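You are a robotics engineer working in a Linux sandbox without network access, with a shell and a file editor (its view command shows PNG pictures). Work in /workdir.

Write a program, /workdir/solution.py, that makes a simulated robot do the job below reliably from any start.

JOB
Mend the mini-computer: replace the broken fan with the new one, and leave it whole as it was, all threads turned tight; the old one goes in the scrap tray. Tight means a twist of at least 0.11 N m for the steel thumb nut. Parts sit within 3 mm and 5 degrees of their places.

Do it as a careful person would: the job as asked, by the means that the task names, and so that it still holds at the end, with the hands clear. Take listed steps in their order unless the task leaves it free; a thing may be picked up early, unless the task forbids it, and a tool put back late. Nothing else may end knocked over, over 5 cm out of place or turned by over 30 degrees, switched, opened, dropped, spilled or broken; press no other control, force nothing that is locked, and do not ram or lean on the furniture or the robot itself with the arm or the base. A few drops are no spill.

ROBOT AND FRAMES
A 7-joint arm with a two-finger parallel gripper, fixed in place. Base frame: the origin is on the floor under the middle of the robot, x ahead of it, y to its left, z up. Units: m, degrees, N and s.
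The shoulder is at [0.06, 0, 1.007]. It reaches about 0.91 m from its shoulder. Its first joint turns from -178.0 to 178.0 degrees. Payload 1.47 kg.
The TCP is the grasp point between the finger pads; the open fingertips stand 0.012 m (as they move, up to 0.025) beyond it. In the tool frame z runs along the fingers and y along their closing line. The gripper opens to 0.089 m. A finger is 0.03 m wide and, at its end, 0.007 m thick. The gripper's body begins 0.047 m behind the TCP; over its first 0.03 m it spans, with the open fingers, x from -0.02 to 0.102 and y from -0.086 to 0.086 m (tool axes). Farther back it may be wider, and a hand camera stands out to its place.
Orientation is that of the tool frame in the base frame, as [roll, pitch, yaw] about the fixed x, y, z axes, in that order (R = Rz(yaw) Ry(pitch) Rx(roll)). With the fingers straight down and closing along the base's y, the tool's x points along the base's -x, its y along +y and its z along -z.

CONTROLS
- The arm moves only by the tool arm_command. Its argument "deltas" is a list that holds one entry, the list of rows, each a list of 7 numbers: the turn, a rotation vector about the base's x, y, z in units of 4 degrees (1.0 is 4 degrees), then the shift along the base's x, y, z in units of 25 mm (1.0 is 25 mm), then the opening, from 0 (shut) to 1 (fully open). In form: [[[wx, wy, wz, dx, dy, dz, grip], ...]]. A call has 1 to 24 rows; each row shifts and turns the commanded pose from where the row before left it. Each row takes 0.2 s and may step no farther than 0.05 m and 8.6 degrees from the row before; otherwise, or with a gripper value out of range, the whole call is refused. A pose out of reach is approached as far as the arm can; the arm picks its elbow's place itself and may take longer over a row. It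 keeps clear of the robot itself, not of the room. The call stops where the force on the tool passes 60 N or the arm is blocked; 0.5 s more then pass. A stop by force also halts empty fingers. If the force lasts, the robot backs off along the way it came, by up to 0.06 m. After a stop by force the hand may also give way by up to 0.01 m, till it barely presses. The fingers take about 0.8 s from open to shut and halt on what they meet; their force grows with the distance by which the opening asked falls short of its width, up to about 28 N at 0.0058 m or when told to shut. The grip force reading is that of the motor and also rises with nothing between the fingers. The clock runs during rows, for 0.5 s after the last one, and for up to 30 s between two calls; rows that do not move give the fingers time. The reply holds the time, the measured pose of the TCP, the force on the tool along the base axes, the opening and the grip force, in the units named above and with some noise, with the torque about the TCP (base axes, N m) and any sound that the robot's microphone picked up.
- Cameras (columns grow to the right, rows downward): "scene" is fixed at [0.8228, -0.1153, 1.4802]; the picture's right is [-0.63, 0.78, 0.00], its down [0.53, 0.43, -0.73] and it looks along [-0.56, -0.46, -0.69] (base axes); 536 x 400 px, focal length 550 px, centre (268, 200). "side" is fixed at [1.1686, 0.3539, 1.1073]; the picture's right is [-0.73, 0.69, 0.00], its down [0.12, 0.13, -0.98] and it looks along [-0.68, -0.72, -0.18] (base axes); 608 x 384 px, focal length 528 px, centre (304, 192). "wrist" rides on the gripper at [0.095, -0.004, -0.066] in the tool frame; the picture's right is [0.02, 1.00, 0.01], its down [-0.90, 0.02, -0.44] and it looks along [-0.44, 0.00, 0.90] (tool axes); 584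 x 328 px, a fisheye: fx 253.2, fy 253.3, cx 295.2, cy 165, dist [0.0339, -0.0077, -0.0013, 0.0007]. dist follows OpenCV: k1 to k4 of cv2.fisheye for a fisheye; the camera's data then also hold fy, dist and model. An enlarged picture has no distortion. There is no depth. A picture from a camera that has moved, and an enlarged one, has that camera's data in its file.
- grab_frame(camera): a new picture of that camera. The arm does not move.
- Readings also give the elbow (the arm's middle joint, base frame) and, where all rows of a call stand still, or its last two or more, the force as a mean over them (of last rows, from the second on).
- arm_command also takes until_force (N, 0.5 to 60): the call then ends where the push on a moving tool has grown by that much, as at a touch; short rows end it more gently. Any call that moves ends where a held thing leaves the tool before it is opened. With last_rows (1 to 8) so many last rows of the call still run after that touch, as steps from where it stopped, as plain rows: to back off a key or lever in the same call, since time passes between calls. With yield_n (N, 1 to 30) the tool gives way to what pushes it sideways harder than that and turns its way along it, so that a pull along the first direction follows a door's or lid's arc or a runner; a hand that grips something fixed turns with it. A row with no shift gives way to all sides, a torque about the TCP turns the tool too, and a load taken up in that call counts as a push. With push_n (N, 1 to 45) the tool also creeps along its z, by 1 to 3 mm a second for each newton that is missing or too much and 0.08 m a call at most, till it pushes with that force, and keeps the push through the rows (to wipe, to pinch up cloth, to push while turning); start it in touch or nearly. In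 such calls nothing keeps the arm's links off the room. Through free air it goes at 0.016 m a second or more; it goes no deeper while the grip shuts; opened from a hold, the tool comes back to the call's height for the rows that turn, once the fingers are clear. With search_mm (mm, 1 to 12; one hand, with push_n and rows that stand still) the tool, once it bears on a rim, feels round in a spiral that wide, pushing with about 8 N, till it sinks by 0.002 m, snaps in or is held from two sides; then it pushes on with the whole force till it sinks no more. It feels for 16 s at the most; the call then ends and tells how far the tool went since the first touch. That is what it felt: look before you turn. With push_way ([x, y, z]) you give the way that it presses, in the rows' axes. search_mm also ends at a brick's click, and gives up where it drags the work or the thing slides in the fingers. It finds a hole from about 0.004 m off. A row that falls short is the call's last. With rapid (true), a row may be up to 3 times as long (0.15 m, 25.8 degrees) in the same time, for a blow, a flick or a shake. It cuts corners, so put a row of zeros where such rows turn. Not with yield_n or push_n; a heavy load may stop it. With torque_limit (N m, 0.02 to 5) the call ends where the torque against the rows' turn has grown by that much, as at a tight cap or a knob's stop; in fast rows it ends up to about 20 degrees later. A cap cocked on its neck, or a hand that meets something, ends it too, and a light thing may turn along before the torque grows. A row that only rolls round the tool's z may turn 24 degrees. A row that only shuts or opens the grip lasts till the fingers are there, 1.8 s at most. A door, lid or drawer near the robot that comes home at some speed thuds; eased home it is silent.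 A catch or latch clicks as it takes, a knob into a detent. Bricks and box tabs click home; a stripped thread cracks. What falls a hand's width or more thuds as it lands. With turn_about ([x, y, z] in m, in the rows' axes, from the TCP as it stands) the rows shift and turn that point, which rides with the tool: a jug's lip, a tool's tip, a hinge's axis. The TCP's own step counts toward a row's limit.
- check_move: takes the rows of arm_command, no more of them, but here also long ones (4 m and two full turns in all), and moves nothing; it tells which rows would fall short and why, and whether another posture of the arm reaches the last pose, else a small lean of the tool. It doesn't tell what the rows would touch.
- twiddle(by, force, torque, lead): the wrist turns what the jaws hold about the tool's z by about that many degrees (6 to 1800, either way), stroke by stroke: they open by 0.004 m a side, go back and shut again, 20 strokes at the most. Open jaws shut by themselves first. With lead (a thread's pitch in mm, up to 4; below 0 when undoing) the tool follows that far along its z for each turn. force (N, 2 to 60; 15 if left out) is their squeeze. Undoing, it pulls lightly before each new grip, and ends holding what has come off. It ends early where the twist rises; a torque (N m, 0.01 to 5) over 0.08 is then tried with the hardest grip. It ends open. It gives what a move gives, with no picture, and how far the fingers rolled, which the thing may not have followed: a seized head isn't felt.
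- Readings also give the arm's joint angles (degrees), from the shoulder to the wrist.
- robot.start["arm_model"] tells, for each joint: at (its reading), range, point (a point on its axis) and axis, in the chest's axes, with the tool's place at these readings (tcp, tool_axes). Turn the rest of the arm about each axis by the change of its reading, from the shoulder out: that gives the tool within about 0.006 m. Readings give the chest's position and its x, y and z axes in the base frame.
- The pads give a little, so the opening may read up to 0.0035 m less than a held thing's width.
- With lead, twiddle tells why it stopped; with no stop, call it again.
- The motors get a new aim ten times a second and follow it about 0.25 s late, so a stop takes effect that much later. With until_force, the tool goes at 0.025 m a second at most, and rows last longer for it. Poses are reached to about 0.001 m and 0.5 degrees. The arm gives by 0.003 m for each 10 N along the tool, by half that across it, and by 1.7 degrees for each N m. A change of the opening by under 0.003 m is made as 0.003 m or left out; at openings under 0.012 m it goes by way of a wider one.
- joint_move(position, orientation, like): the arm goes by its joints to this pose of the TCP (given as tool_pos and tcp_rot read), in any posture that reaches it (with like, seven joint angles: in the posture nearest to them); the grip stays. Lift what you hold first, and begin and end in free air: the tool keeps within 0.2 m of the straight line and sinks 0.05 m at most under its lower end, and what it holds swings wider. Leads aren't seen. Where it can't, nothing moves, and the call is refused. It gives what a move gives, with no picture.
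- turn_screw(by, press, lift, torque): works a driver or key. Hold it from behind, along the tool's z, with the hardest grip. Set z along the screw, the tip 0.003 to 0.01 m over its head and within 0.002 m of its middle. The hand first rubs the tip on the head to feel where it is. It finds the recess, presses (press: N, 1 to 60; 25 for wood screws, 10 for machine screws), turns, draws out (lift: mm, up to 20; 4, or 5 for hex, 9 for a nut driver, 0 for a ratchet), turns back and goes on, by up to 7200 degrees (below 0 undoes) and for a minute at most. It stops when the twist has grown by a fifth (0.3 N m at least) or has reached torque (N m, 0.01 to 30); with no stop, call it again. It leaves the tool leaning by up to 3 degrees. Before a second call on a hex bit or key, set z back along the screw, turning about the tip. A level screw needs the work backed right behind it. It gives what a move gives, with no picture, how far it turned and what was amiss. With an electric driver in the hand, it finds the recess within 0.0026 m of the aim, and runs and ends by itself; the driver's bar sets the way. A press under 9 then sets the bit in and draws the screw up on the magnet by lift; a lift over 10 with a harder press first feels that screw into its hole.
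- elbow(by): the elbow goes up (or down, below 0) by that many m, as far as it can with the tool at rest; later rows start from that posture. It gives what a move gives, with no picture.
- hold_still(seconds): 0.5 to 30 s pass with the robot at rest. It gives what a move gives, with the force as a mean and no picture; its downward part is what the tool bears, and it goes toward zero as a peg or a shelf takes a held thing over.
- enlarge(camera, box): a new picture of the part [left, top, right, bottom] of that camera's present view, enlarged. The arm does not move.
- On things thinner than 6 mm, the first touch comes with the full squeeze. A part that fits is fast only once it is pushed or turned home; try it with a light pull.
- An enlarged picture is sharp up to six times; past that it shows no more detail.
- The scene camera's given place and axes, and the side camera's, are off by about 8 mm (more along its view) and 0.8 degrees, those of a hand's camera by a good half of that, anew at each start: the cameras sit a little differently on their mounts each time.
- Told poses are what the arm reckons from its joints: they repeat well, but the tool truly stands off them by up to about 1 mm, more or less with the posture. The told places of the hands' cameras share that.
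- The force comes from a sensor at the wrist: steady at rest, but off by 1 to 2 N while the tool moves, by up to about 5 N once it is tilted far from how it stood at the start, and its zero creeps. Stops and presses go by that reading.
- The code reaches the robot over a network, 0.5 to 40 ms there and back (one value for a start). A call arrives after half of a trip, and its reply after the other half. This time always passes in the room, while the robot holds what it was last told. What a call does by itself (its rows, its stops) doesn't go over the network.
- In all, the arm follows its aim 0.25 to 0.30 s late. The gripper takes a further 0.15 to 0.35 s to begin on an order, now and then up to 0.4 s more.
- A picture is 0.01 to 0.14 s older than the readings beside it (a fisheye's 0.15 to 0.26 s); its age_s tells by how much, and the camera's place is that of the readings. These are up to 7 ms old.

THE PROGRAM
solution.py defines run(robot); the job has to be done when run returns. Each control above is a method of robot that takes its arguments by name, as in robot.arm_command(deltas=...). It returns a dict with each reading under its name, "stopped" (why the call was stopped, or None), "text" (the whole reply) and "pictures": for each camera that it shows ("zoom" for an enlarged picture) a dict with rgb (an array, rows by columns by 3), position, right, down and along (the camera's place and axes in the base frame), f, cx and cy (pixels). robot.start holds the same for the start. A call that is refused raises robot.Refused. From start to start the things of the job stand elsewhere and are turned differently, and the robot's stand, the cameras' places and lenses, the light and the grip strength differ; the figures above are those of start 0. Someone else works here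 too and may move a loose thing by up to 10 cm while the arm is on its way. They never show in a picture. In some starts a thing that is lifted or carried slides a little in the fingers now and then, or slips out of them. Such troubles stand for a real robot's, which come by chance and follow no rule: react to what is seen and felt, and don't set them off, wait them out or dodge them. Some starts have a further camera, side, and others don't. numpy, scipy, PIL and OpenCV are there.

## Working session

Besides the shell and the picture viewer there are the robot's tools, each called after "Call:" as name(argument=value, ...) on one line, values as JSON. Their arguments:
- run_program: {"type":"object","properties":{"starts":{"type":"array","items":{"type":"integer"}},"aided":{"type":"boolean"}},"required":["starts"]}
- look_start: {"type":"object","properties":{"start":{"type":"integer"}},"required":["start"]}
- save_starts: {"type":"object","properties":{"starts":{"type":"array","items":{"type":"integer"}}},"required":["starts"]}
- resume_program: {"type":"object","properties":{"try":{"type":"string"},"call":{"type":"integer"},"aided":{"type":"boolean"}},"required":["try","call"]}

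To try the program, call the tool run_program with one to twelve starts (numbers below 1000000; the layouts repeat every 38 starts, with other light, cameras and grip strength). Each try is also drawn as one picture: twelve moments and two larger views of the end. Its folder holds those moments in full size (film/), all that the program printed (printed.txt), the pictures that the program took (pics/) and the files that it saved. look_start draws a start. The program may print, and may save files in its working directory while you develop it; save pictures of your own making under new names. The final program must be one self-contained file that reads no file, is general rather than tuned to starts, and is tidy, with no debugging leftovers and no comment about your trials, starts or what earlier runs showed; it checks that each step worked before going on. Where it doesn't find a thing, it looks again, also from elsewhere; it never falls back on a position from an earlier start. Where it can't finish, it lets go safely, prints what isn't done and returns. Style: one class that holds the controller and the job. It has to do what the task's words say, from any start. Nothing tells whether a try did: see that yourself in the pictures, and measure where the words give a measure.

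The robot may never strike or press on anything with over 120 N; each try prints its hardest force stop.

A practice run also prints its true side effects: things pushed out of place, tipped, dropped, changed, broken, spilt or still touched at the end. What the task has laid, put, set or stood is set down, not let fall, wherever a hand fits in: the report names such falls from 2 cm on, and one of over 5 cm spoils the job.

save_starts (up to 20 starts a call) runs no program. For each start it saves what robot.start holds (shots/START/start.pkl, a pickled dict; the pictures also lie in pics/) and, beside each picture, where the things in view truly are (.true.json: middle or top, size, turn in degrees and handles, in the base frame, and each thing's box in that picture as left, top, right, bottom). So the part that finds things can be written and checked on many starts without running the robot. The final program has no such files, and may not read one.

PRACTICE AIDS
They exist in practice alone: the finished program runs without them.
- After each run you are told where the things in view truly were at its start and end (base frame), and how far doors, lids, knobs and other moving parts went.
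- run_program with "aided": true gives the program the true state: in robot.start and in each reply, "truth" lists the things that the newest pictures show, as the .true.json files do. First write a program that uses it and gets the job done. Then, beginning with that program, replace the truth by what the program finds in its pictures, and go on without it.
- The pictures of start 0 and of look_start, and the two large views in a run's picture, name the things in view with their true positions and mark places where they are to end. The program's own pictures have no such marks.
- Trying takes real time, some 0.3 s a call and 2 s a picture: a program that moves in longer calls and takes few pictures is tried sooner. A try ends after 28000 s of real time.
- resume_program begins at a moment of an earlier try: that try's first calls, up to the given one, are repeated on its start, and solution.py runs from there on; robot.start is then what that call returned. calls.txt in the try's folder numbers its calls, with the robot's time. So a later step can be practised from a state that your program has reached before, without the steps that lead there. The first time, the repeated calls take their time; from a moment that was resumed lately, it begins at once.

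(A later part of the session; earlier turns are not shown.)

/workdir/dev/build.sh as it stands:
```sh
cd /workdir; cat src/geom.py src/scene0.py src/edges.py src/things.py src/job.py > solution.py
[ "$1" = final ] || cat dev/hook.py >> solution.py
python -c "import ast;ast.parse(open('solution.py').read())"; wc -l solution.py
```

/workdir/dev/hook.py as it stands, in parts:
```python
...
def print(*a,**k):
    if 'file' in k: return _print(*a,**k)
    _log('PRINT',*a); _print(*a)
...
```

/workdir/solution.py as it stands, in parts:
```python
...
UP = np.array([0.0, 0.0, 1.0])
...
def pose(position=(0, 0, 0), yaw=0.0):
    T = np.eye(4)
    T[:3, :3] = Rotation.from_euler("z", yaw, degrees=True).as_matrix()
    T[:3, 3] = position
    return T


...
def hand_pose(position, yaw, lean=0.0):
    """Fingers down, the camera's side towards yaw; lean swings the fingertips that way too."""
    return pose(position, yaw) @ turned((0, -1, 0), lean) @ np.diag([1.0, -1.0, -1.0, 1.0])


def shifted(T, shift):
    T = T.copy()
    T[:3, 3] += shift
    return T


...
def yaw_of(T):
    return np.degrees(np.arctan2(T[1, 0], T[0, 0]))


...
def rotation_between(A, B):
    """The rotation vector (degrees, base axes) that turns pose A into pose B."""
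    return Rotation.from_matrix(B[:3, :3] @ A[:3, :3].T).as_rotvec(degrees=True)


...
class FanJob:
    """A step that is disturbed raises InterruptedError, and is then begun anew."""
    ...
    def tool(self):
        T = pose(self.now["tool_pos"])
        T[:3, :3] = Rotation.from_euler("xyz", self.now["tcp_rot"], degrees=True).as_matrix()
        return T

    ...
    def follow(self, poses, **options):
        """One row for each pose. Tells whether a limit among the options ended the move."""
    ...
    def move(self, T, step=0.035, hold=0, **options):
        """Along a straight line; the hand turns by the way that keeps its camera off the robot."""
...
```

```bash
cd /workdir && cat > dev/lg.sh <<'E'
# lg.sh run start from to [exclude-regex]
awk -v a=$3 -v b=$4 '$1>=a && $1<=b' /workdir/runs/$1_start$2/log.txt | grep -v -E "${5:-settle|= wind|holds_fast|close_on nut|locate |release}" | sed -E 's/ +/ /g; s/\[ /[/g; s/ \]/]/g; s/\) d \[[^]]*\]/)/; s/ corr .*//; s/ t0\.0//g; s/-> None //; s/ dyaw/ dy/; s/ tilt 0//; s/seen/s/; s/ ff28//' | cut -c1-170
E
sh dev/lg.sh 013 0 787 1130 | head -70; echo; sh dev/lg.sh 013 1 0 2000 | grep -E "lower_onto|stud|##" | cut -c1-120
```

```text
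 787.0 fit new fan [552] q0.94 s0.70 (380.3 -546.3 789.1 y-17.3 t0.4) TRUE d[-0.3 0.3 -0.1] dy 0.3
 787.0 = check_hold view552 in_hand [-0.99 0.12 -26.56 -0.07 0.22 0.06]
 787.0 fit case [552] q0.76 s0.38 (359.0 -539.6 725.6 y-17.7) TRUE d[-1. 0.6 -0.6] dy -0.3
 797.3 = lower_onto (378.6 -545.8 746.4 y-17.7) 0.0120 -> 0.0051 tool (379.2 -546.0 778.0 y-17.5 t0.1) F[0.4 -0.2 0.8] Tq[0.02, 0.08, 0.0] w53.5
 801.2 fit new fan [564] q0.93 s0.70 (378.0 -545.8 789.5 y-17.4 t0.2) TRUE d[0. -0.2 -0.5] dy 0.4
 801.2 = check_hold view564 in_hand [-0.94 0.13 -26.53 -0.07 0.19 0.05]
 801.2 fit case [564] q0.81 s0.39 (358.9 -539.4 725.7 y-17.7) TRUE d[-0.9 0.4 -0.7] dy -0.3
 812.5 = lower_onto (376.9 -545.2 746.5 y-17.7) 0.0120 -> -0.0007 tool (378.0 -545.4 772.4 y-17.5 t0.1) F[0.2 0.1 1.] Tq[0.02, 0.05, -0.01] w53.5
 818.1 check_seat new fan 
 823.3 fit case [581] q0.89 s0.55 (358.5 -539.1 725.9 y-17.7) TRUE d[-0.5 0.1 -0.9] dy -0.3
 823.3 fit new fan [581] q1.00 s0.74 (377.2 -544.9 746.2 y-17.4) TRUE d[-0.2 -0.1 -0.2] dy 0.4
 823.3 install clamp 
 825.6 fit case [584] q0.88 s0.55 (358.5 -539.1 725.8 y-17.7) TRUE d[-0.5 0.1 -0.8] dy -0.3
 828.9 fit clamp [587] q0.96 s0.50 (215.4 -404.9 724.7 y-2.8) TRUE d[-0.4 -0.1 0.3] dy -0.2
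 828.9 pick clamp (376.9 -545.0 761.1 y-17.7) 
 848.5 = close_on clamp tool (215.4 -404.8 754.5 y-2.7 t0.1) F[0.15 -0.2 0.23] Tq[0.03, 0.03, 0.0] w10.8 ff27
 848.5 = take_up clamp in_hand [-0.09 0. -29.78 -0.1 0.1 -0.]
 857.0 fit clamp [608] q0.93 s0.31 (376.4 -544.1 789.5 y-17.8 t0.6) TRUE d[-0.4 0.1 0.5] dy -0.2
 857.0 = check_hold view608 in_hand [-0.75 0.08 -30.37 -0.1 0.6 0.05]
 857.0 fit case [608] q0.93 s0.39 (358.9 -539.5 725.7 y-17.7) TRUE d[-0.9 0.5 -0.7] dy -0.3
 867.3 = lower_onto (377.3 -545.4 760.9 y-17.7) 0.0120 -> 0.0004 tool (377.4 -545.6 791.7 y-17.9 t0.8) F[-0.1 0.8 1.] Tq[0.01, 0.1, -0.01] w10.8
 867.3 . 616 [0.3775, -0.5457, 0.7914] [-0.52, 1.78, 3.83] [0.12, 0.21, -0.01] 0.0108
 868.9 . 617 [0.3775, -0.5457, 0.7913] [-0.78, 2.38, 5.31] [0.11, 0.24, 0.0] 0.0108
 870.5 . 618 [0.3776, -0.5458, 0.7912] [-1.25, 3.22, 6.99] [0.18, 0.26, 0.0] 0.0108
 872.0 . 619 [0.3774, -0.5457, 0.7909] [-2.37, 5.12, 10.33] [0.24, 0.29, 0.01] 0.0108
 873.6 . 620 [0.3773, -0.5456, 0.7909] [-2.09, 3.08, 10.71] [0.23, 0.27, 0.02] 0.0108
 875.4 . 621 [0.3773, -0.5457, 0.7908] [-2.93, 4.59, 13.72] [0.25, 0.31, 0.0] 0.0108
 876.9 . 622 [0.3773, -0.5456, 0.7908] [-2.09, 3.4, 14.23] [0.23, 0.27, 0.02] 0.0108
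 878.7 . 623 [0.3773, -0.5456, 0.7906] [-3.0, 5.3, 17.28] [0.23, 0.41, 0.01] 0.0108
 880.3 . 624 [0.3772, -0.5455, 0.7904] [-2.54, 4.43, 17.61] [0.16, 0.29, 0.0] 0.0108
 882.0 ## 625 arm_command snap None [0.377, -0.5451, 0.7899] [-4.5, 7.6, 22.1] 0.0108
 882.0 . 625 [0.377, -0.5451, 0.7899] [-3.08, 5.79, 20.82] [0.27, 0.24, 0.0] 0.0108
 883.6 . 626 [0.3771, -0.5452, 0.7899] [-2.24, 2.27, 3.12] [-0.03, 0.19, 0.02] 0.0108
 885.6 = press_home tool (377.1 -545.2 789.9 y-17.9 t0.6) F[-2.24 2.27 3.12] Tq[-0.03, 0.19, 0.02] w10.8
 891.6 check_seat clamp 
 896.0 fit case [635] q0.87 s0.55 (358.7 -539.4 725.7 y-17.7) TRUE d[-0.7 0.4 -0.7] dy -0.3
 896.0 fit clamp [635] q0.85 s0.50 (376.6 -545.1 759.4 y-17.7) TRUE d[0.4 0.1 0.6] dy -0.3
 896.0 install cover 
 898.3 fit case [638] q0.88 s0.55 (358.7 -539.4 725.7 y-17.7) TRUE d[-0.7 0.4 -0.7] dy -0.3
 902.4 fit cover [641] q0.96 s0.83 (566.1 -468.7 725.3 y-92.8) TRUE d[-0.1 -0.3 -0.3] dy -0.2
 902.4 pick cover (358.7 -539.4 778.6 y-17.7) 
 924.2 = close_on cover tool (565.8 -468.6 756.3 y-92.7 t0.1) F[0.17 0. 0.45] Tq[0.07, -0.01, 0.0] w8.9
 924.2 = take_up cover in_hand [0.04 0. -31.04 0. 0.1 0.]
 932.8 fit cover [662] q0.93 s0.56 (357.9 -538.5 798.2 y-17.5 t0.1) TRUE d[0.1 0.5 -0.2] dy -0.5
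 932.8 = check_hold view662 in_hand [-0.52 0.09 -31.43 0.02 0.18 0.09]
 943.5 = lower_onto (358.7 -539.4 778.6 y-17.7) 0.0120 -> -0.0005 tool (359.0 -540.0 809.5 y-17.6 t0.1) F[0.3 0.2 2.1] Tq[0.15, 0.18, 0.0] w8.9
 949.4 check_seat cover 
 954.6 fit cover [679] q0.94 s0.83 (358.9 -540.1 778.1 y-17.5) TRUE d[0.1 0.1 -0.1] dy -0.5
 954.6 start_nut nut 
 956.8 fit cover [682] q0.95 s0.83 (358.9 -539.9 778.3 y-17.5) TRUE d[0.1 -0.1 -0.3] dy -0.5
 960.8 fit nut [686] q1.00 s1.00 (350.0 -403.4 722.9 y-17.9) TRUE d[1. -0.6 2.1] dy -108.1
 960.8 pick nut (438.3 -508.8 781.7 y54.6) 
 977.1 = take_up nut in_hand [0.06 0. -31.84 0. -0.1 -0.]
 986.3 fit nut [704] q0.98 s1.00 (438.0 -509.5 798.9 y54.8 t0.3) TRUE d[1. 1.5 2.1] dy -78.8
 986.3 = check_hold view704 in_hand [-0.84 -0.01 -31.79 0. -0.1 -0.]
 986.3 search stud 704 ['0.81 (438.0 -508.8 781.7 y54.6)'] from (438.3 -508.8 781.7 y54.6) 0.0s
 986.3 fit stud [704] q0.91 s1.00 (437.9 -508.9 781.7 y54.6) 
 996.1 = lower_onto (437.9 -508.9 781.7 y54.6) 0.0081 -> 0.0020 tool (437.8 -508.7 815.4 y54.7 t0.4) F[0.2 0.1 0.9] Tq[-0.01, 0.02, 0.0] w14.9
1007.2 tighten nut 
1120.7 ## 784 arm_command None stopped in row 12: the torque grew by the amount asked; the commanded pose is now the measured one [0.4387, -0.5082, 0.8106] [1.6, -0.7, 0.

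 326.6 = lower_onto (537.6 -336.7 747.0 y-2.4) 0.0060 -> -0.0019 tool (538.2 -336.8 778.0 y-2.4 t0.3) F[0.1 -0.5 0.4] Tq
 569.9 = lower_onto (329.6 -408.7 747.0 y-2.3) 0.0060 -> -0.0022 tool (330.5 -409.5 777.3 y-2.6 t0.1) F[-0.3 -0.2 0.6] T
 621.0 = lower_onto (689.6 -320.7 747.0 y12.7) 0.0060 -> -0.0005 tool (687.5 -320.9 779.5 y12.6 t3.0) F[-0.6 0. -1.8] Tq
 656.8 ## 446 arm_command pop None [0.504, -0.4733, 0.8345] [-0.4, 0.0, -0.2] 0.0123
 674.0 = lower_onto (417.6 -328.7 747.0 y-2.3) 0.0060 -> -0.0012 tool (417.0 -329.2 777.4 y-2.4 t0.4) F[-0.3 -0.1 0.7] T
 735.2 = lower_onto (246.9 -539.5 752.8 y-73.2) 0.0280 -> -0.0022 tool (246.7 -539.9 776.0 y-73.5 t0.2) F[-0.3 0. 0.9] T
 788.3 = lower_onto (504.8 -473.1 771.8 y-2.2) 0.0120 -> -0.0011 tool (504.3 -473.2 796.0 y-2.1 t0.4) F[0.1 -0.3 0.9] Tq
 842.9 = lower_onto (505.1 -473.1 789.0 y-2.2) 0.0120 -> -0.0006 tool (504.7 -473.2 818.6 y-2.3 t0.4) F[-0.4 -0.4 1.3] T
 858.5 ## 596 arm_command snap None [0.5044, -0.473, 0.8172] [-3.4, 2.7, 20.7] 0.0123
 919.8 = lower_onto (481.0 -472.2 809.5 y-2.2) 0.0120 -> -0.0008 tool (478.9 -472.8 841.8 y-2.5 t2.7) F[0.2 -0.6 -2.8] T
 965.5 search stud 679 ['0.85 (561.0 -413.4 812.9 y68.5)'] from (560.7 -413.4 812.9 y68.5) 0.0s
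 965.5 fit stud [679] q0.72 s1.00 (560.9 -413.5 812.9 y68.5) 
 974.7 = lower_onto (560.9 -413.5 812.9 y68.5) 0.0090 -> 0.0031 tool (560.6 -414.0 848.5 y68.8 t0.3) F[0.2 -0.6 0.6] Tq[
1123.4 ## 770 arm_command None stopped in row 4: the torque grew by the amount asked; the commanded pose is now the meas
1197.9 search stud 828 ['0.84 (402.9 -530.1 812.8 y50.8)'] from (402.1 -530.9 812.8 y50.8) 0.0s
1197.9 fit stud [828] q0.91 s1.00 (402.8 -530.2 812.8 y50.8) 
1207.5 = lower_onto (402.8 -530.2 812.8 y50.8) 0.0090 -> 0.0012 tool (402.1 -531.1 846.1 y51.0 t0.4) F[-2.2 -2. 0.5] Tq[
1343.0 ## 906 arm_command None stopped in row 4: the torque grew by the amount asked; the commanded pose is now the meas
```

```bash
cd /workdir && sh dev/lg.sh 013 0 97 165 XXX; sh dev/lg.sh 013 0 996 1025 XXX;  sh dev/lg.sh 013 0 1105 1145 XXX | cut -c1-130; sed -n '66,104p' runs/013_start0/calls.txt | awk '{printf "%s ", $2}'; grep settle runs/013_start[01]/log.txt | sed -E 's/.*err \[([^]]*)\].*/\1/' | python -c "
import sys,numpy as np
a=np.loadtxt(sys.stdin); print(); print(len(a),a.mean(0).round(2),a.std(0).round(2),np.percentile(np.hypot(a[:,0],a[:,1]),[50,80,95,100]))"
```

```text
 97.1 fit nut [65] q1.00 s1.00 (437.1 -509.4 780.3 y-17.7) TRUE d[0.9 -0.6 1.7] dy -108.3
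 97.1 centre_on nut 1 
 108.9 = settle (437.1 -509.4 827.6 y18.5) err [0.6 0.09 0.14 -0.13 0.06 -0.01] F[-0.16 -0.44 0.01]
 117.1 = settle (437.1 -509.4 811.5 y18.5) err [0.1 -0.21 -0.23 0.13 -0.06 -0.11] F[-0.05 -0.13 0.12]
 122.3 = wind nut -180.0000 -> False tool (436.3 -509.8 810.9 y-161.6 t0.3) F[0.1 0.1 0.3] Tq[0.01, 0.02, 0.01] w23.5 ff0
 128.1 = settle (437.1 -509.4 811.5 y-161.5) err [-0.1 -0.41 0.67 -0.09 -0.03 0.09] F[-0.17 0.04 0.01]
 129.2 fit nut [81, 90] q1.00 s1.00 (437.9 -510.3 781.5 y-17.7) TRUE d[0.1 0.3 0.5] dy -108.3
 130.0 = wind nut 0.0000 -> False tool (437.0 -509.8 812.2 y-161.4 t0.1) F[-0.21 0.07 0.06] Tq[-0.04, -0.02, -0.01] w23.5 ff0
 135.8 = settle (437.9 -510.3 812.7 y-161.5) err [0.22 0.23 -0.33 0.06 0.13 -0.11] F[-0.1 -0.04 0.07]
 137.4 = close_on nut tool (438.1 -510.1 812.4 y-161.7 t0.1) F[-0.17 0.04 0.26] Tq[0.01, -0.04, 0.0] w15.1
 140.5 = wind nut 216 0.0000 -> False tool (437.9 -510.1 812.9 y54.5 t0.2) F[-0.3 0.4 0.1] Tq[0.01, -0.03, 0.0] w15.1
 144.0 = holds_fast 0.0700 -> True tool (437.9 -510.1 812.9 y54.3 t0.1) F[-0.7 1. 0.2] Tq[0.02, 0.01, -0.01] w15.1
 148.8 = wind nut -216.0000 -> False tool (438.6 -509.5 812.7 y-161.8 t0.2) F[0. 0.2 0.3] Tq[-0.02, 0.0, 0.0] w23.5 ff0
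 154.6 = settle (437.9 -510.3 813.2 y-161.5) err [0.52 0.53 -0.18 -0.19 0.25 0.39] F[0.08 0.11 0.01]
 156.2 = close_on nut tool (438.5 -509.9 813.0 y-161.1 t0.3) F[0.12 -0.07 0.04] Tq[0.02, 0.03, 0.0] w14.9
 159.3 = wind nut 216 0.0000 -> False tool (437.8 -510.7 813.5 y54.9 t0.4) F[-1.7 -1.9 0.2] Tq[0.03, 0.03, 0.0] w14.9
 163.7 = holds_fast 0.0100 -> True tool (437.8 -510.5 813.5 y54.7 t0.4) F[-0.2 0.3 0.2] Tq[0.01, 0.04, -0.01] w14.9
 996.1 = lower_onto (437.9 -508.9 781.7 y54.6) 0.0081 -> 0.0020 tool (437.8 -508.7 815.4 y54.7 t0.4) F[0.2 0.1 0.9] Tq[-0.01, 0.02, 0.0] w14.9
1003.7 = wind nut -216 0.0000 -> False tool (438.3 -508.2 814.1 y-161.3 t0.1) F[4.1 0.3 -0.7] Tq[0.08, -0.1, 0.0] w14.9
1007.2 = holds_fast 0.2800 -> True tool (438.3 -508.2 814.1 y-161.3 t0.2) F[2.8 1.2 -1.1] Tq[0.07, -0.13, -0.01] w14.9
1007.2 tighten nut 
1011.8 = wind nut 215.8977 -> False tool (438.1 -508.0 814.9 y55.0 t0.4) F[0.2 -0.2 0.4] Tq[0.03, 0.02, 0.0] w23.5 ff0
1017.6 = settle (437.9 -508.9 814.4 y54.6) err [0.26 -0.14 0. 0.14 0.02 -0.29] F[0. 0.01 0.27]
1019.4 = close_on nut tool (437.7 -508.8 814.4 y54.5 t0.2) F[-0.99 0.9 0.29] Tq[0.01, 0.01, 0.0] w14.9
1022.5 = wind nut -216 0.0000 -> False tool (436.6 -509.1 813.7 y-161.9 t0.1) F[-3.1 0.2 0.2] Tq[-0.07, -0.03, 0.0] w14.9 ff27
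1105.9 = settle (437.9 -508.9 811.7 y54.6) err [0.06 0.46 -0.3 0.28 0.05 0.11] F[-0.01 0.08 0.12]
1107.4 = close_on nut tool (437.9 -508.3 811.4 y54.7 t0.3) F[-0.33 0.36 0.26] Tq[0.03, -0.04, 0.0] w15.1
1110.6 = wind nut -216 0.0000 -> False tool (438.5 -508.1 810.9 y-161.4 t0.3) F[1.9 1.8 0.1] Tq[0.03, 0.05, -0.01] w15.1
1115.4 = wind nut 216.0000 -> False tool (438.1 -508.7 812.2 y54.8 t0.1) F[0.4 -0.2 0.1] Tq[0.03, 0.06, 0.0] w23.5 ff0
1118.9 = settle (437.9 -508.9 811.2 y54.6) err [0.26 -0.04 -0.25 0.02 -0.14 0.11] F[0.13 0.06 0.33]
1120.7 = close_on nut tool (437.7 -508.6 810.9 y54.7 t0.1) F[-0.07 0.06 0.38] Tq[0.06, -0.02, -0.01] w15.1 ff29
1120.7 ## 784 arm_command None stopped in row 12: the torque grew by the amount asked; the commanded pose is now the measured one 
1123.5 = wind nut -216 0.0000 -> True tool (438.7 -508.2 810.6 y-109.9 t0.1) F[1.6 -0.7 0.3] Tq[0.29, 0.13, -0.02] w15.1
1127.6 = wind nut 164.5855 -> False tool (437.3 -508.9 810.9 y55.3) F[-0.2 -0.1 0.2] Tq[0.02, -0.03, 0.0] w23.5 ff0
1133.5 = settle (437.9 -508.9 810.9 y54.6) err [-0.54 -0.64 0.3 0. 0. 0.41] F[-0.02 -0.04 0.32]
1135.2 = close_on nut tool (437.5 -509.4 811.2 y55.0) F[0.02 -0.03 0.5] Tq[0.21, 0.01, 0.05] w14.9 ff29
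1136.4 = wind nut -6 -> False tool (437.5 -509.4 811.2 y49.2) F[1.5 -0.4 0.1] Tq[-0.21, 0.04, 0.1] w14.9
1137.6 = wind nut -6 -> False tool (437.6 -509.4 811.2 y43.0) F[1.1 -1.1 0.2] Tq[0.0, 0.2, 0.11] w14.9
1138.7 = wind nut -6 -> False tool (437.6 -509.5 811.2 y37.5 t0.1) F[1.4 -1.7 0.1] Tq[-0.05, 0.08, 0.21] w14.9
1139.9 = wind nut -6 -> False tool (437.6 -509.4 811.2 y31.1 t0.1) F[0. 0.2 0.6] Tq[0.07, 0.09, 0.27] w14.9
1141.1 = wind nut -6 -> False tool (437.7 -509.2 811.2 y25.5 t0.1) F[-0.1 -0.1 0.3] Tq[0.01, -0.12, 0.2] w14.9
1142.2 = wind nut -6 -> False tool (437.7 -509.2 811.2 y19.6 t0.2) F[-0.6 1. 1.4] Tq[-0.03, 0.08, 0.26] w14.9
1142.2 PRINT twists [0.11 0.12 0.22 0.28 0.21 0.27]
1142.2 = take_up nut in_hand [0.23 0. -31.53 -0. 0.2 -0.]
1142.2 release 
99.5 101.9 103.1 104.3 105.4 106.6 107.8 108.9 111.3 112.5 113.6 114.8 116.0 117.1 118.2 118.2 119.5 122.3 123.5 124.6 125.8 127.0 128.1 129.2 129.2 130.0 131.1 132.3 133.5 134.6 135.8 137.4 140.5 141.9 143.3 144.0 145.6 148.8 149.9 
142 [-0.04  0.04  0.03  0.01 -0.    0.01] [0.34 0.33 0.31 0.17 0.18 0.18] [0.32256737 0.5977132  0.94177143 1.31381125]
```

```bash
cd /workdir && sh dev/build.sh final && cat >> solution.py <<'E'
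import pickle
def run(robot):
    j=FanJob(robot); rng=np.random.default_rng(int(robot.start['tool_pos'][2]*1e4)); out=[]
    z=robot.start['tool_pos'][2]-0.08
    j.move(hand_pose((0.42,-0.42,z),-50),hold=3)
    T0=j.aim
    for rep in range(5):
        for kind,d in (('z',.001),('z',.0024),('z',.005),('z',.012),('yaw',1.3),('yaw',4)):
            T=hand_pose(T0[:3,3]+rng.uniform(-.03,.03,3)*[1,1,.3],-50+rng.uniform(-40,40))
            P=[shifted(T,UP*d*k) if kind=='z' else T@pose(yaw=d*k) for k in (3,2,1,0)]
            j.move(P[0]); j.follow(P[1:]); r=[]
            e=lambda:np.r_[(j.tool-T)[:3,3]*1000,rotation_between(T,j.tool),j.now['joint angles'][2]]
            r.append(e()); j.now=robot.hold_still(seconds=0.5); r.append(e()); j.follow([T]*2); r.append(e())
            out.append((kind,d,r))
    pickle.dump(out,open('o.pkl','wb'))
E
```

```text
1257 solution.py
```

Call:
run_program(starts=[0,1], aided=true)

```text
start 0: the program ran to its end; ended at 144 s after 121 calls; force stops 0; side effects: none; picture: runs/014_start0/film.png
truly, at the start (base frame, m): new fan middle [0.436, -0.435, 0.732], turned 69.0 degrees; vented cover middle [0.358, -0.54, 0.79], turned 162.0 degrees; steel thumb nut middle [0.438, -0.51, 0.791], turned -126.0 degrees; steel thumb nut middle [0.279, -0.57, 0.79], turned 162.0 degrees; scrap top [0.145, -0.576, 0.728], turned 162.0 degrees; mini computer middle [0.358, -0.54, 0.755], turned 162.0 degrees
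truly, at the end (base frame, m): new fan middle [0.436, -0.435, 0.732], turned 69.0 degrees; vented cover middle [0.358, -0.54, 0.79], turned 162.0 degrees; steel thumb nut middle [0.438, -0.51, 0.791], turned -126.0 degrees; steel thumb nut middle [0.279, -0.57, 0.79], turned 162.0 degrees; scrap top [0.145, -0.576, 0.728], turned 162.0 degrees; mini computer middle [0.358, -0.54, 0.755], turned 162.0 degrees; leaflet middle [0.425, -0.78, 0.849], turned 176.0 degrees; scrap tray middle [0.145, -0.576, 0.736], turned 162.0 degrees

start 1: the program ran to its end; ended at 138 s after 121 calls; force stops 0; side effects: none; picture: runs/014_start1/film.png
truly, at the start (base frame, m): new fan middle [0.226, -0.413, 0.755], turned -122.0 degrees; vented cover middle [0.482, -0.473, 0.822], turned 178.0 degrees; steel thumb nut middle [0.561, -0.415, 0.823], turned 178.0 degrees; steel thumb nut middle [0.402, -0.531, 0.823], turned 178.0 degrees; scrap top [0.247, -0.541, 0.751], turned -163.0 degrees; scrap tray middle [0.247, -0.541, 0.76], turned -163.0 degrees; mini computer middle [0.482, -0.473, 0.782], turned 178.0 degrees; white plug middle [0.009, -0.492, 0.753], turned -32.0 degrees; black plug middle [-0.036, -0.343, 0.753], turned -83.0 degrees
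truly, at the end (base frame, m): new fan middle [0.226, -0.413, 0.755], turned -122.0 degrees; vented cover middle [0.482, -0.473, 0.822], turned 178.0 degrees; steel thumb nut middle [0.561, -0.415, 0.823], turned 178.0 degrees; steel thumb nut middle [0.402, -0.531, 0.823], turned 178.0 degrees; scrap top [0.247, -0.541, 0.751], turned -163.0 degrees; mini computer middle [0.482, -0.473, 0.782], turned 178.0 degrees; scrap tray middle [0.247, -0.541, 0.76], turned -163.0 degrees; leaflet middle [0.392, -0.75, 0.884], turned -178.0 degrees
```

```bash
cd /workdir && python - <<'E'
import pickle,numpy as np
np.set_printoptions(precision=1,suppress=True,linewidth=200)
for s in (0,1):
  o=pickle.load(open(f'runs/014_start{s}/o.pkl','rb'))
  for k in range(6):
    a=np.array([r for _,_,r in o[k::6]])
    if s==0 and k in (0,1,4):
        for x in a: print('     ',x[0],x[1,:6],x[2])
    print(s,o[k][:2],'rms pos',np.sqrt((a[...,:3]**2).sum(2).mean(0)).round(2).tolist(),'rot',np.sqrt((a[...,3:6]**2).sum(2).mean(0)).round(2).tolist())
E
```

```text
      [-0.  -0.8 -0.2 -0.   0.2  0.  -1.2] [-0.  -0.9  0.1 -0.   0.2  0. ] [-0.  -0.9  0.1 -0.   0.2  0.  -1.2]
      [-0.7 -1.3  0.4 -0.1  0.1 -0.2  0.2] [-0.7 -1.3  0.6 -0.1  0.  -0.2] [-0.7 -1.3  0.5 -0.1  0.  -0.2  0.2]
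      [ 0.2 -1.4  0.8 -0.1  0.2  0.  -0.6] [ 0.2 -1.5  1.  -0.2  0.1  0. ] [ 0.2 -1.5  0.9 -0.2  0.1  0.  -0.6]
      [ 0.3 -1.1  0.8  0.1 -0.1  0.  -6.5] [ 0.3 -1.2  1.   0.1 -0.1  0. ] [ 0.3 -1.2  1.   0.1 -0.1  0.  -6.5]
      [ 0.2 -1.4  0.5  0.2 -0.1 -0.  -3.5] [ 0.2 -1.4  0.7  0.2 -0.1 -0. ] [ 0.2 -1.4  0.7  0.2 -0.1 -0.  -3.5]
0 ('z', 0.001) rms pos [1.38, 1.5, 1.48] rot [0.2, 0.19, 0.19]
      [-0.5 -1.  -0.2 -0.1 -0.1  0.1 -6.3] [-0.6 -0.9 -0.2 -0.1 -0.1  0.1] [-0.6 -1.  -0.2 -0.1 -0.1  0.1 -6.3]
      [-0.2 -0.7  0.1 -0.2  0.1 -0.  -0.4] [-0.2 -0.7  0.3 -0.2  0.  -0. ] [-0.2 -0.7  0.2 -0.2  0.  -0.  -0.4]
      [ 0.1 -1.5  0.9 -0.1 -0.2  0.3 -8.9] [ 0.1 -1.5  1.1 -0.1 -0.2  0.3] [ 0.1 -1.5  1.1 -0.1 -0.2  0.3 -8.9]
      [ 0.7 -1.2  0.2  0.1 -0.1  0.1 -5.2] [ 0.7 -1.3  0.4  0.  -0.1  0.1] [ 0.7 -1.3  0.4  0.  -0.1  0.1 -5.2]
      [ 0.3 -1.1 -0.2  0.1 -0.  -0.   1.4] [ 0.3 -1.2  0.2  0.1 -0.1 -0. ] [ 0.3 -1.2  0.2  0.1 -0.1 -0.   1.4]
0 ('z', 0.0024) rms pos [1.29, 1.37, 1.38] rot [0.24, 0.23, 0.23]
0 ('z', 0.005) rms pos [1.34, 1.42, 1.4] rot [0.24, 0.24, 0.24]
0 ('z', 0.012) rms pos [1.34, 1.39, 1.37] rot [0.23, 0.19, 0.19]
      [-0.6 -0.7  0.3  0.1 -0.1 -0.1 -9.3] [-0.5 -0.7  0.2  0.1 -0.1 -0.1] [-0.5 -0.7  0.3  0.1 -0.1 -0.1 -9.3]
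      [ 0.2 -1.3 -0.   0.  -0.  -0.  -5.7] [ 0.4 -1.2 -0.   0.  -0.  -0. ] [ 0.4 -1.2 -0.   0.  -0.  -0.  -5.7]
      [-0.1 -0.8  0.6  0.2  0.1  0.2 -6.7] [-0.  -0.8  0.6  0.1  0.   0.2] [-0.  -0.8  0.6  0.2  0.1  0.2 -6.7]
      [ 0.1 -0.9  0.7 -0.1  0.1 -0.1  0.2] [ 0.1 -0.9  0.7 -0.1  0.1 -0.2] [ 0.2 -0.9  0.7 -0.1  0.1 -0.2  0.1]
      [ 0.7 -1.5  0.7  0.  -0.1 -0.1 -7.1] [ 0.7 -1.5  0.7  0.  -0.1 -0.1] [ 0.7 -1.5  0.7  0.1 -0.  -0.1 -7.1]
0 ('yaw', 1.3) rms pos [1.29, 1.27, 1.27] rot [0.17, 0.18, 0.2]
0 ('yaw', 4) rms pos [1.51, 1.41, 1.4] rot [0.23, 0.21, 0.21]
1 ('z', 0.001) rms pos [0.92, 1.03, 1.0] rot [0.18, 0.16, 0.16]
1 ('z', 0.0024) rms pos [1.53, 1.59, 1.56] rot [0.18, 0.16, 0.16]
1 ('z', 0.005) rms pos [1.28, 1.46, 1.42] rot [0.14, 0.15, 0.15]
1 ('z', 0.012) rms pos [1.38, 1.27, 1.24] rot [0.17, 0.17, 0.17]
1 ('yaw', 1.3) rms pos [1.27, 1.25, 1.22] rot [0.24, 0.27, 0.27]
1 ('yaw', 4) rms pos [1.51, 1.5, 1.5] rot [0.19, 0.17, 0.17]
```

```bash
cd /workdir && sed -n '/^def run/,$p' runs/011_start0/solution.py | cut -c1-220; head -c 3800 runs/011_start0/printed.txt
```

```text
def run(robot):
    def turn(a,n,g=0,hold=3,**kw):
        rep=robot.arm_command(deltas=[[[0,0,a/4,0,0,0,g]]*n+[[0]*6+[g]]*hold],**kw)
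        t=[t for t in rep['truth'] if t['name'] in('steel thumb nut','mini computer') and t['centre'][0]<0.4]
        print(rep['tcp_rot'][2],rep['torque'],rep['contact_force'],rep['grip_width'],[(x['yaw'],x['centre'][2]) for x in t],rep.get('heard'),rep['stopped'])
    robot.grab_frame(camera='scene')
    turn(0,1)
    for i in range(8): turn(2.5,4)
    print('tighten')
    for i in range(8): turn(-2.5,4)
    turn(0,1,0.26); turn(20,6,0.26); turn(0,1,0)
    for i in range(14): turn(-2.5,4)
-90.6 [0.23, 0.01, -0.04] [-0.3, 0.0, 0.0] 0.0149 [(74.0, 0.79), (160.0, 0.755)] None None
-80.7 [0.12, 0.3, 0.0] [0.5, 0.8, 1.2] 0.0149 [(83.0, 0.79), (160.0, 0.755)] None None
-70.8 [0.01, -0.09, 0.04] [-0.3, 1.3, 1.1] 0.0149 [(93.0, 0.79), (160.0, 0.755)] None None
-60.9 [-0.1, 0.03, 0.06] [0.5, -1.1, 0.4] 0.0149 [(103.0, 0.79), (160.0, 0.755)] None None
-50.7 [-0.02, 0.11, 0.0] [-0.4, 2.0, 1.9] 0.0149 [(113.0, 0.79), (160.0, 0.755)] None None
-40.8 [0.0, 0.07, 0.0] [0.6, 0.2, 0.1] 0.0149 [(123.0, 0.79), (160.0, 0.755)] None None
-30.8 [0.03, 0.01, -0.01] [1.6, 1.9, 0.6] 0.0149 [(133.0, 0.79), (160.0, 0.755)] None None
-20.7 [-0.02, 0.03, -0.02] [2.1, 2.3, 0.4] 0.0149 [(143.0, 0.79), (160.0, 0.755)] None None
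-10.7 [-0.02, 0.05, -0.02] [2.1, 2.2, 0.5] 0.0149 [(153.0, 0.79), (160.0, 0.755)] None None
tighten
-20.4 [-0.01, 0.06, -0.01] [2.5, 2.3, 0.6] 0.0149 [(144.0, 0.79), (160.0, 0.755)] None None
-30.6 [0.02, 0.04, 0.0] [2.4, 2.2, 0.5] 0.0149 [(133.0, 0.79), (160.0, 0.755)] None None
-40.5 [-0.02, 0.08, -0.03] [1.0, 0.4, -0.1] 0.0149 [(123.0, 0.79), (160.0, 0.755)] None None
-50.6 [0.12, -0.03, -0.04] [-0.7, 1.4, 1.4] 0.0149 [(113.0, 0.79), (160.0, 0.755)] None None
-60.8 [0.03, 0.1, 0.0] [0.4, -1.3, 0.0] 0.0149 [(103.0, 0.79), (160.0, 0.755)] None None
-70.5 [-0.2, 0.25, 0.04] [-0.7, 2.8, 1.3] 0.0149 [(94.0, 0.79), (160.0, 0.755)] None None
-80.5 [0.01, 0.22, -0.01] [-0.2, 1.9, 1.5] 0.0149 [(84.0, 0.79), (160.0, 0.755)] None None
-90.4 [0.05, 0.29, 0.2] [-0.8, 1.8, 0.1] 0.0149 [(75.0, 0.79), (160.0, 0.755)] None None
-90.5 [0.03, 0.1, -0.01] [0.6, -0.1, 0.3] 0.0235 [(75.0, 0.79), (160.0, 0.755)] None None
29.4 [0.0, 0.05, -0.01] [0.3, 0.0, 0.1] 0.0235 [(75.0, 0.79), (160.0, 0.755)] None None
29.4 [0.35, 0.2, 0.01] [0.6, -1.1, 0.6] 0.0149 [(75.0, 0.79), (160.0, 0.755)] None None
19.7 [0.38, 0.02, 0.15] [-1.7, 1.0, 0.7] 0.0149 [(67.0, 0.79), (160.0, 0.755)] None None
9.7 [0.12, 0.07, 0.22] [-2.3, 3.2, 1.8] 0.0149 [(61.0, 0.79), (159.0, 0.755)] None None
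-0.4 [-0.2, 0.02, 0.17] [-1.4, 1.6, 0.3] 0.0151 [(60.0, 0.79), (159.0, 0.755)] None None
-10.4 [0.25, 0.12, 0.11] [0.6, -0.9, 0.2] 0.0149 [(59.0, 0.79), (159.0, 0.755)] None None
-20.4 [-0.24, 0.12, 0.09] [-0.4, 2.3, 0.5] 0.0149 [(58.0, 0.79), (159.0, 0.755)] None None
-30.6 [-0.02, 0.08, 0.23] [0.3, -0.3, 0.1] 0.0151 [(57.0, 0.79), (159.0, 0.755)] None None
-40.4 [0.21, 0.08, 0.11] [0.4, 0.7, 0.1] 0.0151 [(57.0, 0.79), (159.0, 0.755)] None None
-50.2 [0.08, 0.09, 0.16] [1.2, 4.0, 1.5] 0.0149 [(56.0, 0.79), (159.0, 0.755)] None None
-60.3 [0.01, -0.06, 0.13] [1.8, 1.1, 0.5] 0.0151 [(55.0, 0.79), (159.0, 0.755)] None None
-70.5 [-0.14, 0.13, 0.12] [0.2, 3.2, 1.0] 0.0151 [(54.0, 0.79), (159.0, 0.755)] None None
-80.5 [-0.07, 0.04, 0.03] [0.2, 1.1, 0.2] 0.0149 [(53.0, 0.79), (159.0, 0.755)] None None
-90.2 [-0.09, -0.01, 0.27] [1.7, 1.6, 0.1] 0.0149 [(51.0, 0.79), (158.0, 0.755)] None None
-100.4 [0.07, 0.2, 0.17] [0.3, -1.2, -0.1] 0.0151 [(50.0, 0.79), (158.0, 0.755)] None None
-110.6 [-0.03, -0.09, 0.11] [-2.9, 0.4, 0.4] 0.0149 [(49.0, 0.79), (158.0, 0.755)] None None
```

```bash
cd /workdir && sh dev/build.sh final && cat >> solution.py <<'E'
import pickle
def run(robot):
    j=FanJob(robot); out=[]
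    T=hand_pose((0.42,-0.42,0.9),-50)
    j.now=robot.joint_move(position=[.42,-.42,.9],orientation=[180,0,-50],like=[-50,20,0,90,0,60,0]); j.aim=T
    for D in (pose((.00015,0,0)),pose((-.00015,0,0)),pose((0,0,.00015)),pose((0,.00015,0)),None):
        for k in range(18):
            T=D@T if D is not None else T@pose(yaw=-0.08)
            j.follow([T,T]); out.append(np.r_[T[:3,3]*1000,yaw_of(T),j.tool[:3,3]*1000,j.now['tcp_rot'],j.now['joint angles']])
    pickle.dump(out,open('o.pkl','wb'))
E
```

```text
1257 solution.py
```

Call:
run_program(starts=[0], aided=true)

```text
start 0: the program ran to its end; ended at 91 s after 91 calls; force stops 0; side effects: none; picture: runs/015_start0/film.png
truly, at the start (base frame, m): new fan middle [0.436, -0.435, 0.732], turned 69.0 degrees; vented cover middle [0.358, -0.54, 0.79], turned 162.0 degrees; steel thumb nut middle [0.438, -0.51, 0.791], turned -126.0 degrees; steel thumb nut middle [0.279, -0.57, 0.79], turned 162.0 degrees; scrap top [0.145, -0.576, 0.728], turned 162.0 degrees; mini computer middle [0.358, -0.54, 0.755], turned 162.0 degrees
truly, at the end (base frame, m): new fan middle [0.436, -0.435, 0.732], turned 69.0 degrees; vented cover middle [0.358, -0.54, 0.79], turned 162.0 degrees; steel thumb nut middle [0.438, -0.51, 0.791], turned -126.0 degrees; steel thumb nut middle [0.279, -0.57, 0.79], turned 162.0 degrees; scrap top [0.145, -0.576, 0.728], turned 162.0 degrees; mini computer middle [0.358, -0.54, 0.755], turned 162.0 degrees; scrap tray middle [0.145, -0.576, 0.736], turned 162.0 degrees; leaflet middle [0.425, -0.78, 0.849], turned 176.0 degrees
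```

```bash
cd /workdir && python - <<'E'
import pickle,numpy as np
o=np.array(pickle.load(open(f'runs/015_start0/o.pkl','rb'))); o[:,7]%=360
o[:,:4]-=[420,-420,900,-50]; o[:,4:10]-=[420,-420,900,180,0,-50]; o[:,10:]-=o[0,10:]
for i,r in enumerate(o):
    if i==0 or np.abs(r[4:10]-o[i-1,4:10]).max()>0.15 or i%18==17: print(i,*np.rint(r[:4]*10).astype(int),'|',*np.rint(r[4:10]*10).astype(int),'|',*np.rint(r[10:]*10).astype(int))
E
```

```text
0 1 0 0 0 | 0 2 0 0 0 -1 | 0 0 0 0 0 0 0
5 9 0 0 0 | 14 0 0 0 0 -1 | 1 3 0 -3 0 1 1
17 27 0 0 0 | 13 0 1 0 0 -1 | 1 2 0 -2 0 1 1
32 4 0 0 0 | -4 0 1 0 0 -1 | 1 0 -1 0 0 0 0
35 0 0 0 0 | -3 0 1 0 0 -1 | 1 0 -1 0 0 0 0
43 0 0 12 0 | -1 1 14 0 0 -1 | 1 0 -1 -1 0 2 0
53 0 0 27 0 | -3 0 22 0 0 -1 | 1 -1 -1 -1 0 3 0
62 0 13 27 0 | -3 16 24 0 0 -1 | 2 -3 0 1 0 2 1
71 0 27 27 0 | -3 15 24 0 0 -1 | 2 -3 0 1 0 2 1
74 0 27 27 2 | -3 15 24 0 0 4 | 1 -3 0 1 0 2 -4
80 0 27 27 7 | -3 15 24 0 0 9 | 1 -3 1 1 0 2 -9
86 0 27 27 12 | -3 15 24 0 0 14 | 0 -3 1 1 -1 2 -14
89 0 27 27 14 | -3 15 24 0 0 14 | 0 -3 1 1 -1 2 -14
```

```bash
cd /workdir && python - <<'E'
import pickle,numpy as np
np.set_printoptions(precision=2,suppress=True,linewidth=200)
for s in (0,1):
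  st=pickle.load(open(f'shots/{s}/start.pkl','rb')); rng=np.random.default_rng(int(st['tool_pos'][2]*1e4))
  o=pickle.load(open(f'runs/014_start{s}/o.pkl','rb')); C=[]
  for _ in o: C.append(np.r_[(np.array([.42,-.42,st['tool_pos'][2]-.08])+rng.uniform(-.03,.03,3)*[1,1,.3])*1000,-50+rng.uniform(-40,40)])
  C=np.array(C); E=np.array([r[2] for _,_,r in o]); Mx=C[:,:3]+E[:,:3]
  print(st['tool_pos'],st['tcp_rot'],'mean',E.mean(0)[:6],'sd',E.std(0)[:6],'range',np.ptp(E,axis=0)[:6])
  for a in range(3):
    qs=np.arange(0.6,3,0.001); R=np.array([abs(np.exp(2j*np.pi*Mx[:,a]/q).mean()) for q in qs]); print('  axis',a,'q',qs[R.argmax()].round(3),R.max().round(2))
  print(np.corrcoef(np.c_[E[1:,:6],np.diff(C,axis=0)].T)[:6])
E
```

```text
[0.3109, -0.2048, 0.9707] [180.0, 0.0, 180.0] mean [ 0.09 -1.15  0.46  0.03 -0.02  0.03] sd [0.38 0.33 0.36 0.11 0.11 0.14] range [1.49 1.4  1.35 0.41 0.44 0.59]
  axis 0 q 1.598 0.53
  axis 1 q 1.196 0.41
  axis 2 q 0.811 0.33
[[ 1.   -0.39  0.3   0.26 -0.3  -0.14  0.13 -0.01 -0.01  0.08]
 [-0.39  1.   -0.38 -0.28  0.16 -0.02  0.09 -0.25 -0.    0.12]
 [ 0.3  -0.38  1.    0.14 -0.13 -0.19 -0.06 -0.11  0.09  0.  ]
 [ 0.26 -0.28  0.14  1.    0.   -0.1  -0.06  0.02  0.19 -0.1 ]
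 [-0.3   0.16 -0.13  0.    1.   -0.15 -0.02  0.15 -0.06  0.59]
 [-0.14 -0.02 -0.19 -0.1  -0.15  1.    0.21  0.12  0.1  -0.26]]
[0.2601, -0.3501, 1.0736] [179.9, 0.1, -179.9] mean [ 0.62 -0.06  0.81  0.02 -0.02 -0.  ] sd [0.66 0.38 0.4  0.08 0.1  0.13] range [2.55 1.53 1.56 0.29 0.36 0.54]
  axis 0 q 2.546 0.41
  axis 1 q 0.609 0.44
  axis 2 q 2.018 0.38
[[ 1.   -0.05  0.07  0.29 -0.11  0.05  0.23  0.12  0.04 -0.12]
 [-0.05  1.   -0.44 -0.17  0.15  0.16 -0.08  0.03  0.07 -0.04]
 [ 0.07 -0.44  1.    0.31 -0.59  0.05 -0.12 -0.03  0.28 -0.18]
 [ 0.29 -0.17  0.31  1.   -0.04  0.18  0.28 -0.01 -0.13 -0.37]
 [-0.11  0.15 -0.59 -0.04  1.   -0.05  0.16 -0.17 -0.03 -0.08]
 [ 0.05  0.16  0.05  0.18 -0.05  1.   -0.12  0.14 -0.12 -0.07]]
```

```bash
cd /workdir && sh dev/build.sh final && cat >> solution.py <<'E'
import pickle
def run(robot):
    j=FanJob(robot); out=[]
    T=hand_pose((0.42,-0.42,0.9),-50)
    j.now=robot.joint_move(position=[.42,-.42,.9],orientation=[180,0,-50],like=[-50,20,0,90,0,60,0]); j.aim=T
    def rec(): out.append(np.r_[T[:3,3]*1000,yaw_of(T),j.tool[:3,3]*1000,j.now['tcp_rot'],j.now['joint angles']])
    for d in [0]*5+[.0002]*20:
        T=shifted(T,(d,0,0)); j.follow([shifted(T,UP*.006)]*2+[T]*3); rec()
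    for k in range(30):
        T=shifted(T,(.0004,0,0)); j.follow([T,T]); rec()
    for k in range(20):
        T=shifted(T,(0,0,-.001)); j.follow([T,T]); rec()
    pickle.dump(out,open('o.pkl','wb'))
E
```

```text
1257 solution.py
```

Call:
run_program(starts=[0], aided=true)

```text
start 0: the program ran to its end; ended at 91 s after 76 calls; force stops 0; side effects: none; picture: runs/016_start0/film.png
truly, at the start (base frame, m): new fan middle [0.436, -0.435, 0.732], turned 69.0 degrees; vented cover middle [0.358, -0.54, 0.79], turned 162.0 degrees; steel thumb nut middle [0.438, -0.51, 0.791], turned -126.0 degrees; steel thumb nut middle [0.279, -0.57, 0.79], turned 162.0 degrees; scrap top [0.145, -0.576, 0.728], turned 162.0 degrees; mini computer middle [0.358, -0.54, 0.755], turned 162.0 degrees
truly, at the end (base frame, m): new fan middle [0.436, -0.435, 0.732], turned 69.0 degrees; vented cover middle [0.358, -0.54, 0.79], turned 162.0 degrees; steel thumb nut middle [0.438, -0.51, 0.791], turned -126.0 degrees; steel thumb nut middle [0.279, -0.57, 0.79], turned 162.0 degrees; scrap top [0.145, -0.576, 0.728], turned 162.0 degrees; mini computer middle [0.358, -0.54, 0.755], turned 162.0 degrees; leaflet middle [0.425, -0.78, 0.849], turned 176.0 degrees; scrap tray middle [0.145, -0.576, 0.736], turned 162.0 degrees
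```

```bash
cd /workdir && python - <<'E'
import pickle,numpy as np,glob
f=sorted(glob.glob('runs/*_start0/o.pkl'))[-1]; print(f)
o=np.array(pickle.load(open(f,'rb'))); o[:,7]%=360
o[:,:4]-=[420,-420,900,-50]; o[:,4:10]-=[420,-420,900,180,0,-50]
for a,b,c in ((0,25,0),(25,55,0),(55,75,2)):
    for k in (c,4,5,6,7,8,9): print(' '.join('%3d'%x for x in np.rint(o[a:b,k]*10)))
    print()
E
```

```text
runs/016_start0/o.pkl
  0   0   0   0   0   2   4   6   8  10  12  14  16  18  20  22  24  26  28  30  32  34  36  38  40
  2   3   2   2   0   0   2   7   9   9   8  16  15  18  16  20  23  23  22  32  31  29  38  36  39
  0  -1  -1  -1   1   1  -1   3  -5  -4  -4   0   1  -2   0  -4   0   0   1   0   0   3   0   1  -3
 -2  -4   0   0  -1   0  -4  -4   1   1   4   0   1  -1   4   3  -1  -2  -1   0   0  -2  -3   1   1
  0   0   0   0   0   0   0   0   0   0   0   0   0   0   0   0   0   0   0   0   0   0   0   0   0
  1   1   1   1   1   1   1   1   1   1   1   1   1   1   1   1   1   1   1   1   1   1   1   1   1
  0   0   0   0   0   0   0   0   0   0   0   0   0   0   0   0   0   0   0   0   0   0   0   0   0

 44  48  52  56  60  64  68  72  76  80  84  88  92  96 100 104 108 112 116 120 124 128 132 136 140 144 148 152 156 160
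 40  46  54  55  60  60  68  76  75  75  88  87  87  99 103 103 110 109 114 125 124 125 137 136 136 137 153 152 152 157
 -3   2  -3  -3   3   3  -6   0   0   0   0   0   0   5  -4  -3   5   4  -6   2   1   1   0  -1  -1   0   0  -1  -1   5
  2   2   1   1  -2  -2   1  -1  -1  -1   1   0   0   0   0   0   1   1   1  -1  -1  -1   0   2   2   2  -1   0   0   0
  0   0   0   0   0   0   0   0   0   0   0   0   0   0   0   0   0   0   0   0   0   0   0   0   0   0   0   0   0   0
  1   1   1   1   1   1   1   1   1   1   1   1   1   1   1   1   1   1   1   1   1   1   1   1   1   1   1   1   1   1
  0   0   0   0   0   0   0   0   0   0   0   0   0   0   0   0   0   0   0   0   0   0   0   0   0   0   0   0   0   0

-10 -20 -30 -40 -50 -60 -70 -80 -90 -100 -110 -120 -130 -140 -150 -160 -170 -180 -190 -200
159 157 164 159 159 163 158 158 160 158 158 158 159 159 159 158 159 156 155 157
  6   6  -4   6   3  -4   5   2   2   3   2   4   3   2   2   2  -1   4   1   2
-11 -23 -32 -43 -52 -61 -72 -82 -92 -104 -113 -122 -132 -143 -153 -161 -170 -182 -194 -204
  0   0   0   0   0   0   0   0   0   0   0   0   0   0   0   0   0   0   0   0
  1   1   1   0   1   1   0   1   1   1   1   1   1   1   1   1   1   1   1   1
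  0   0   0   0   0   0   0   0   0   0   0   0   0   0   0   0   0   0   0   0
```

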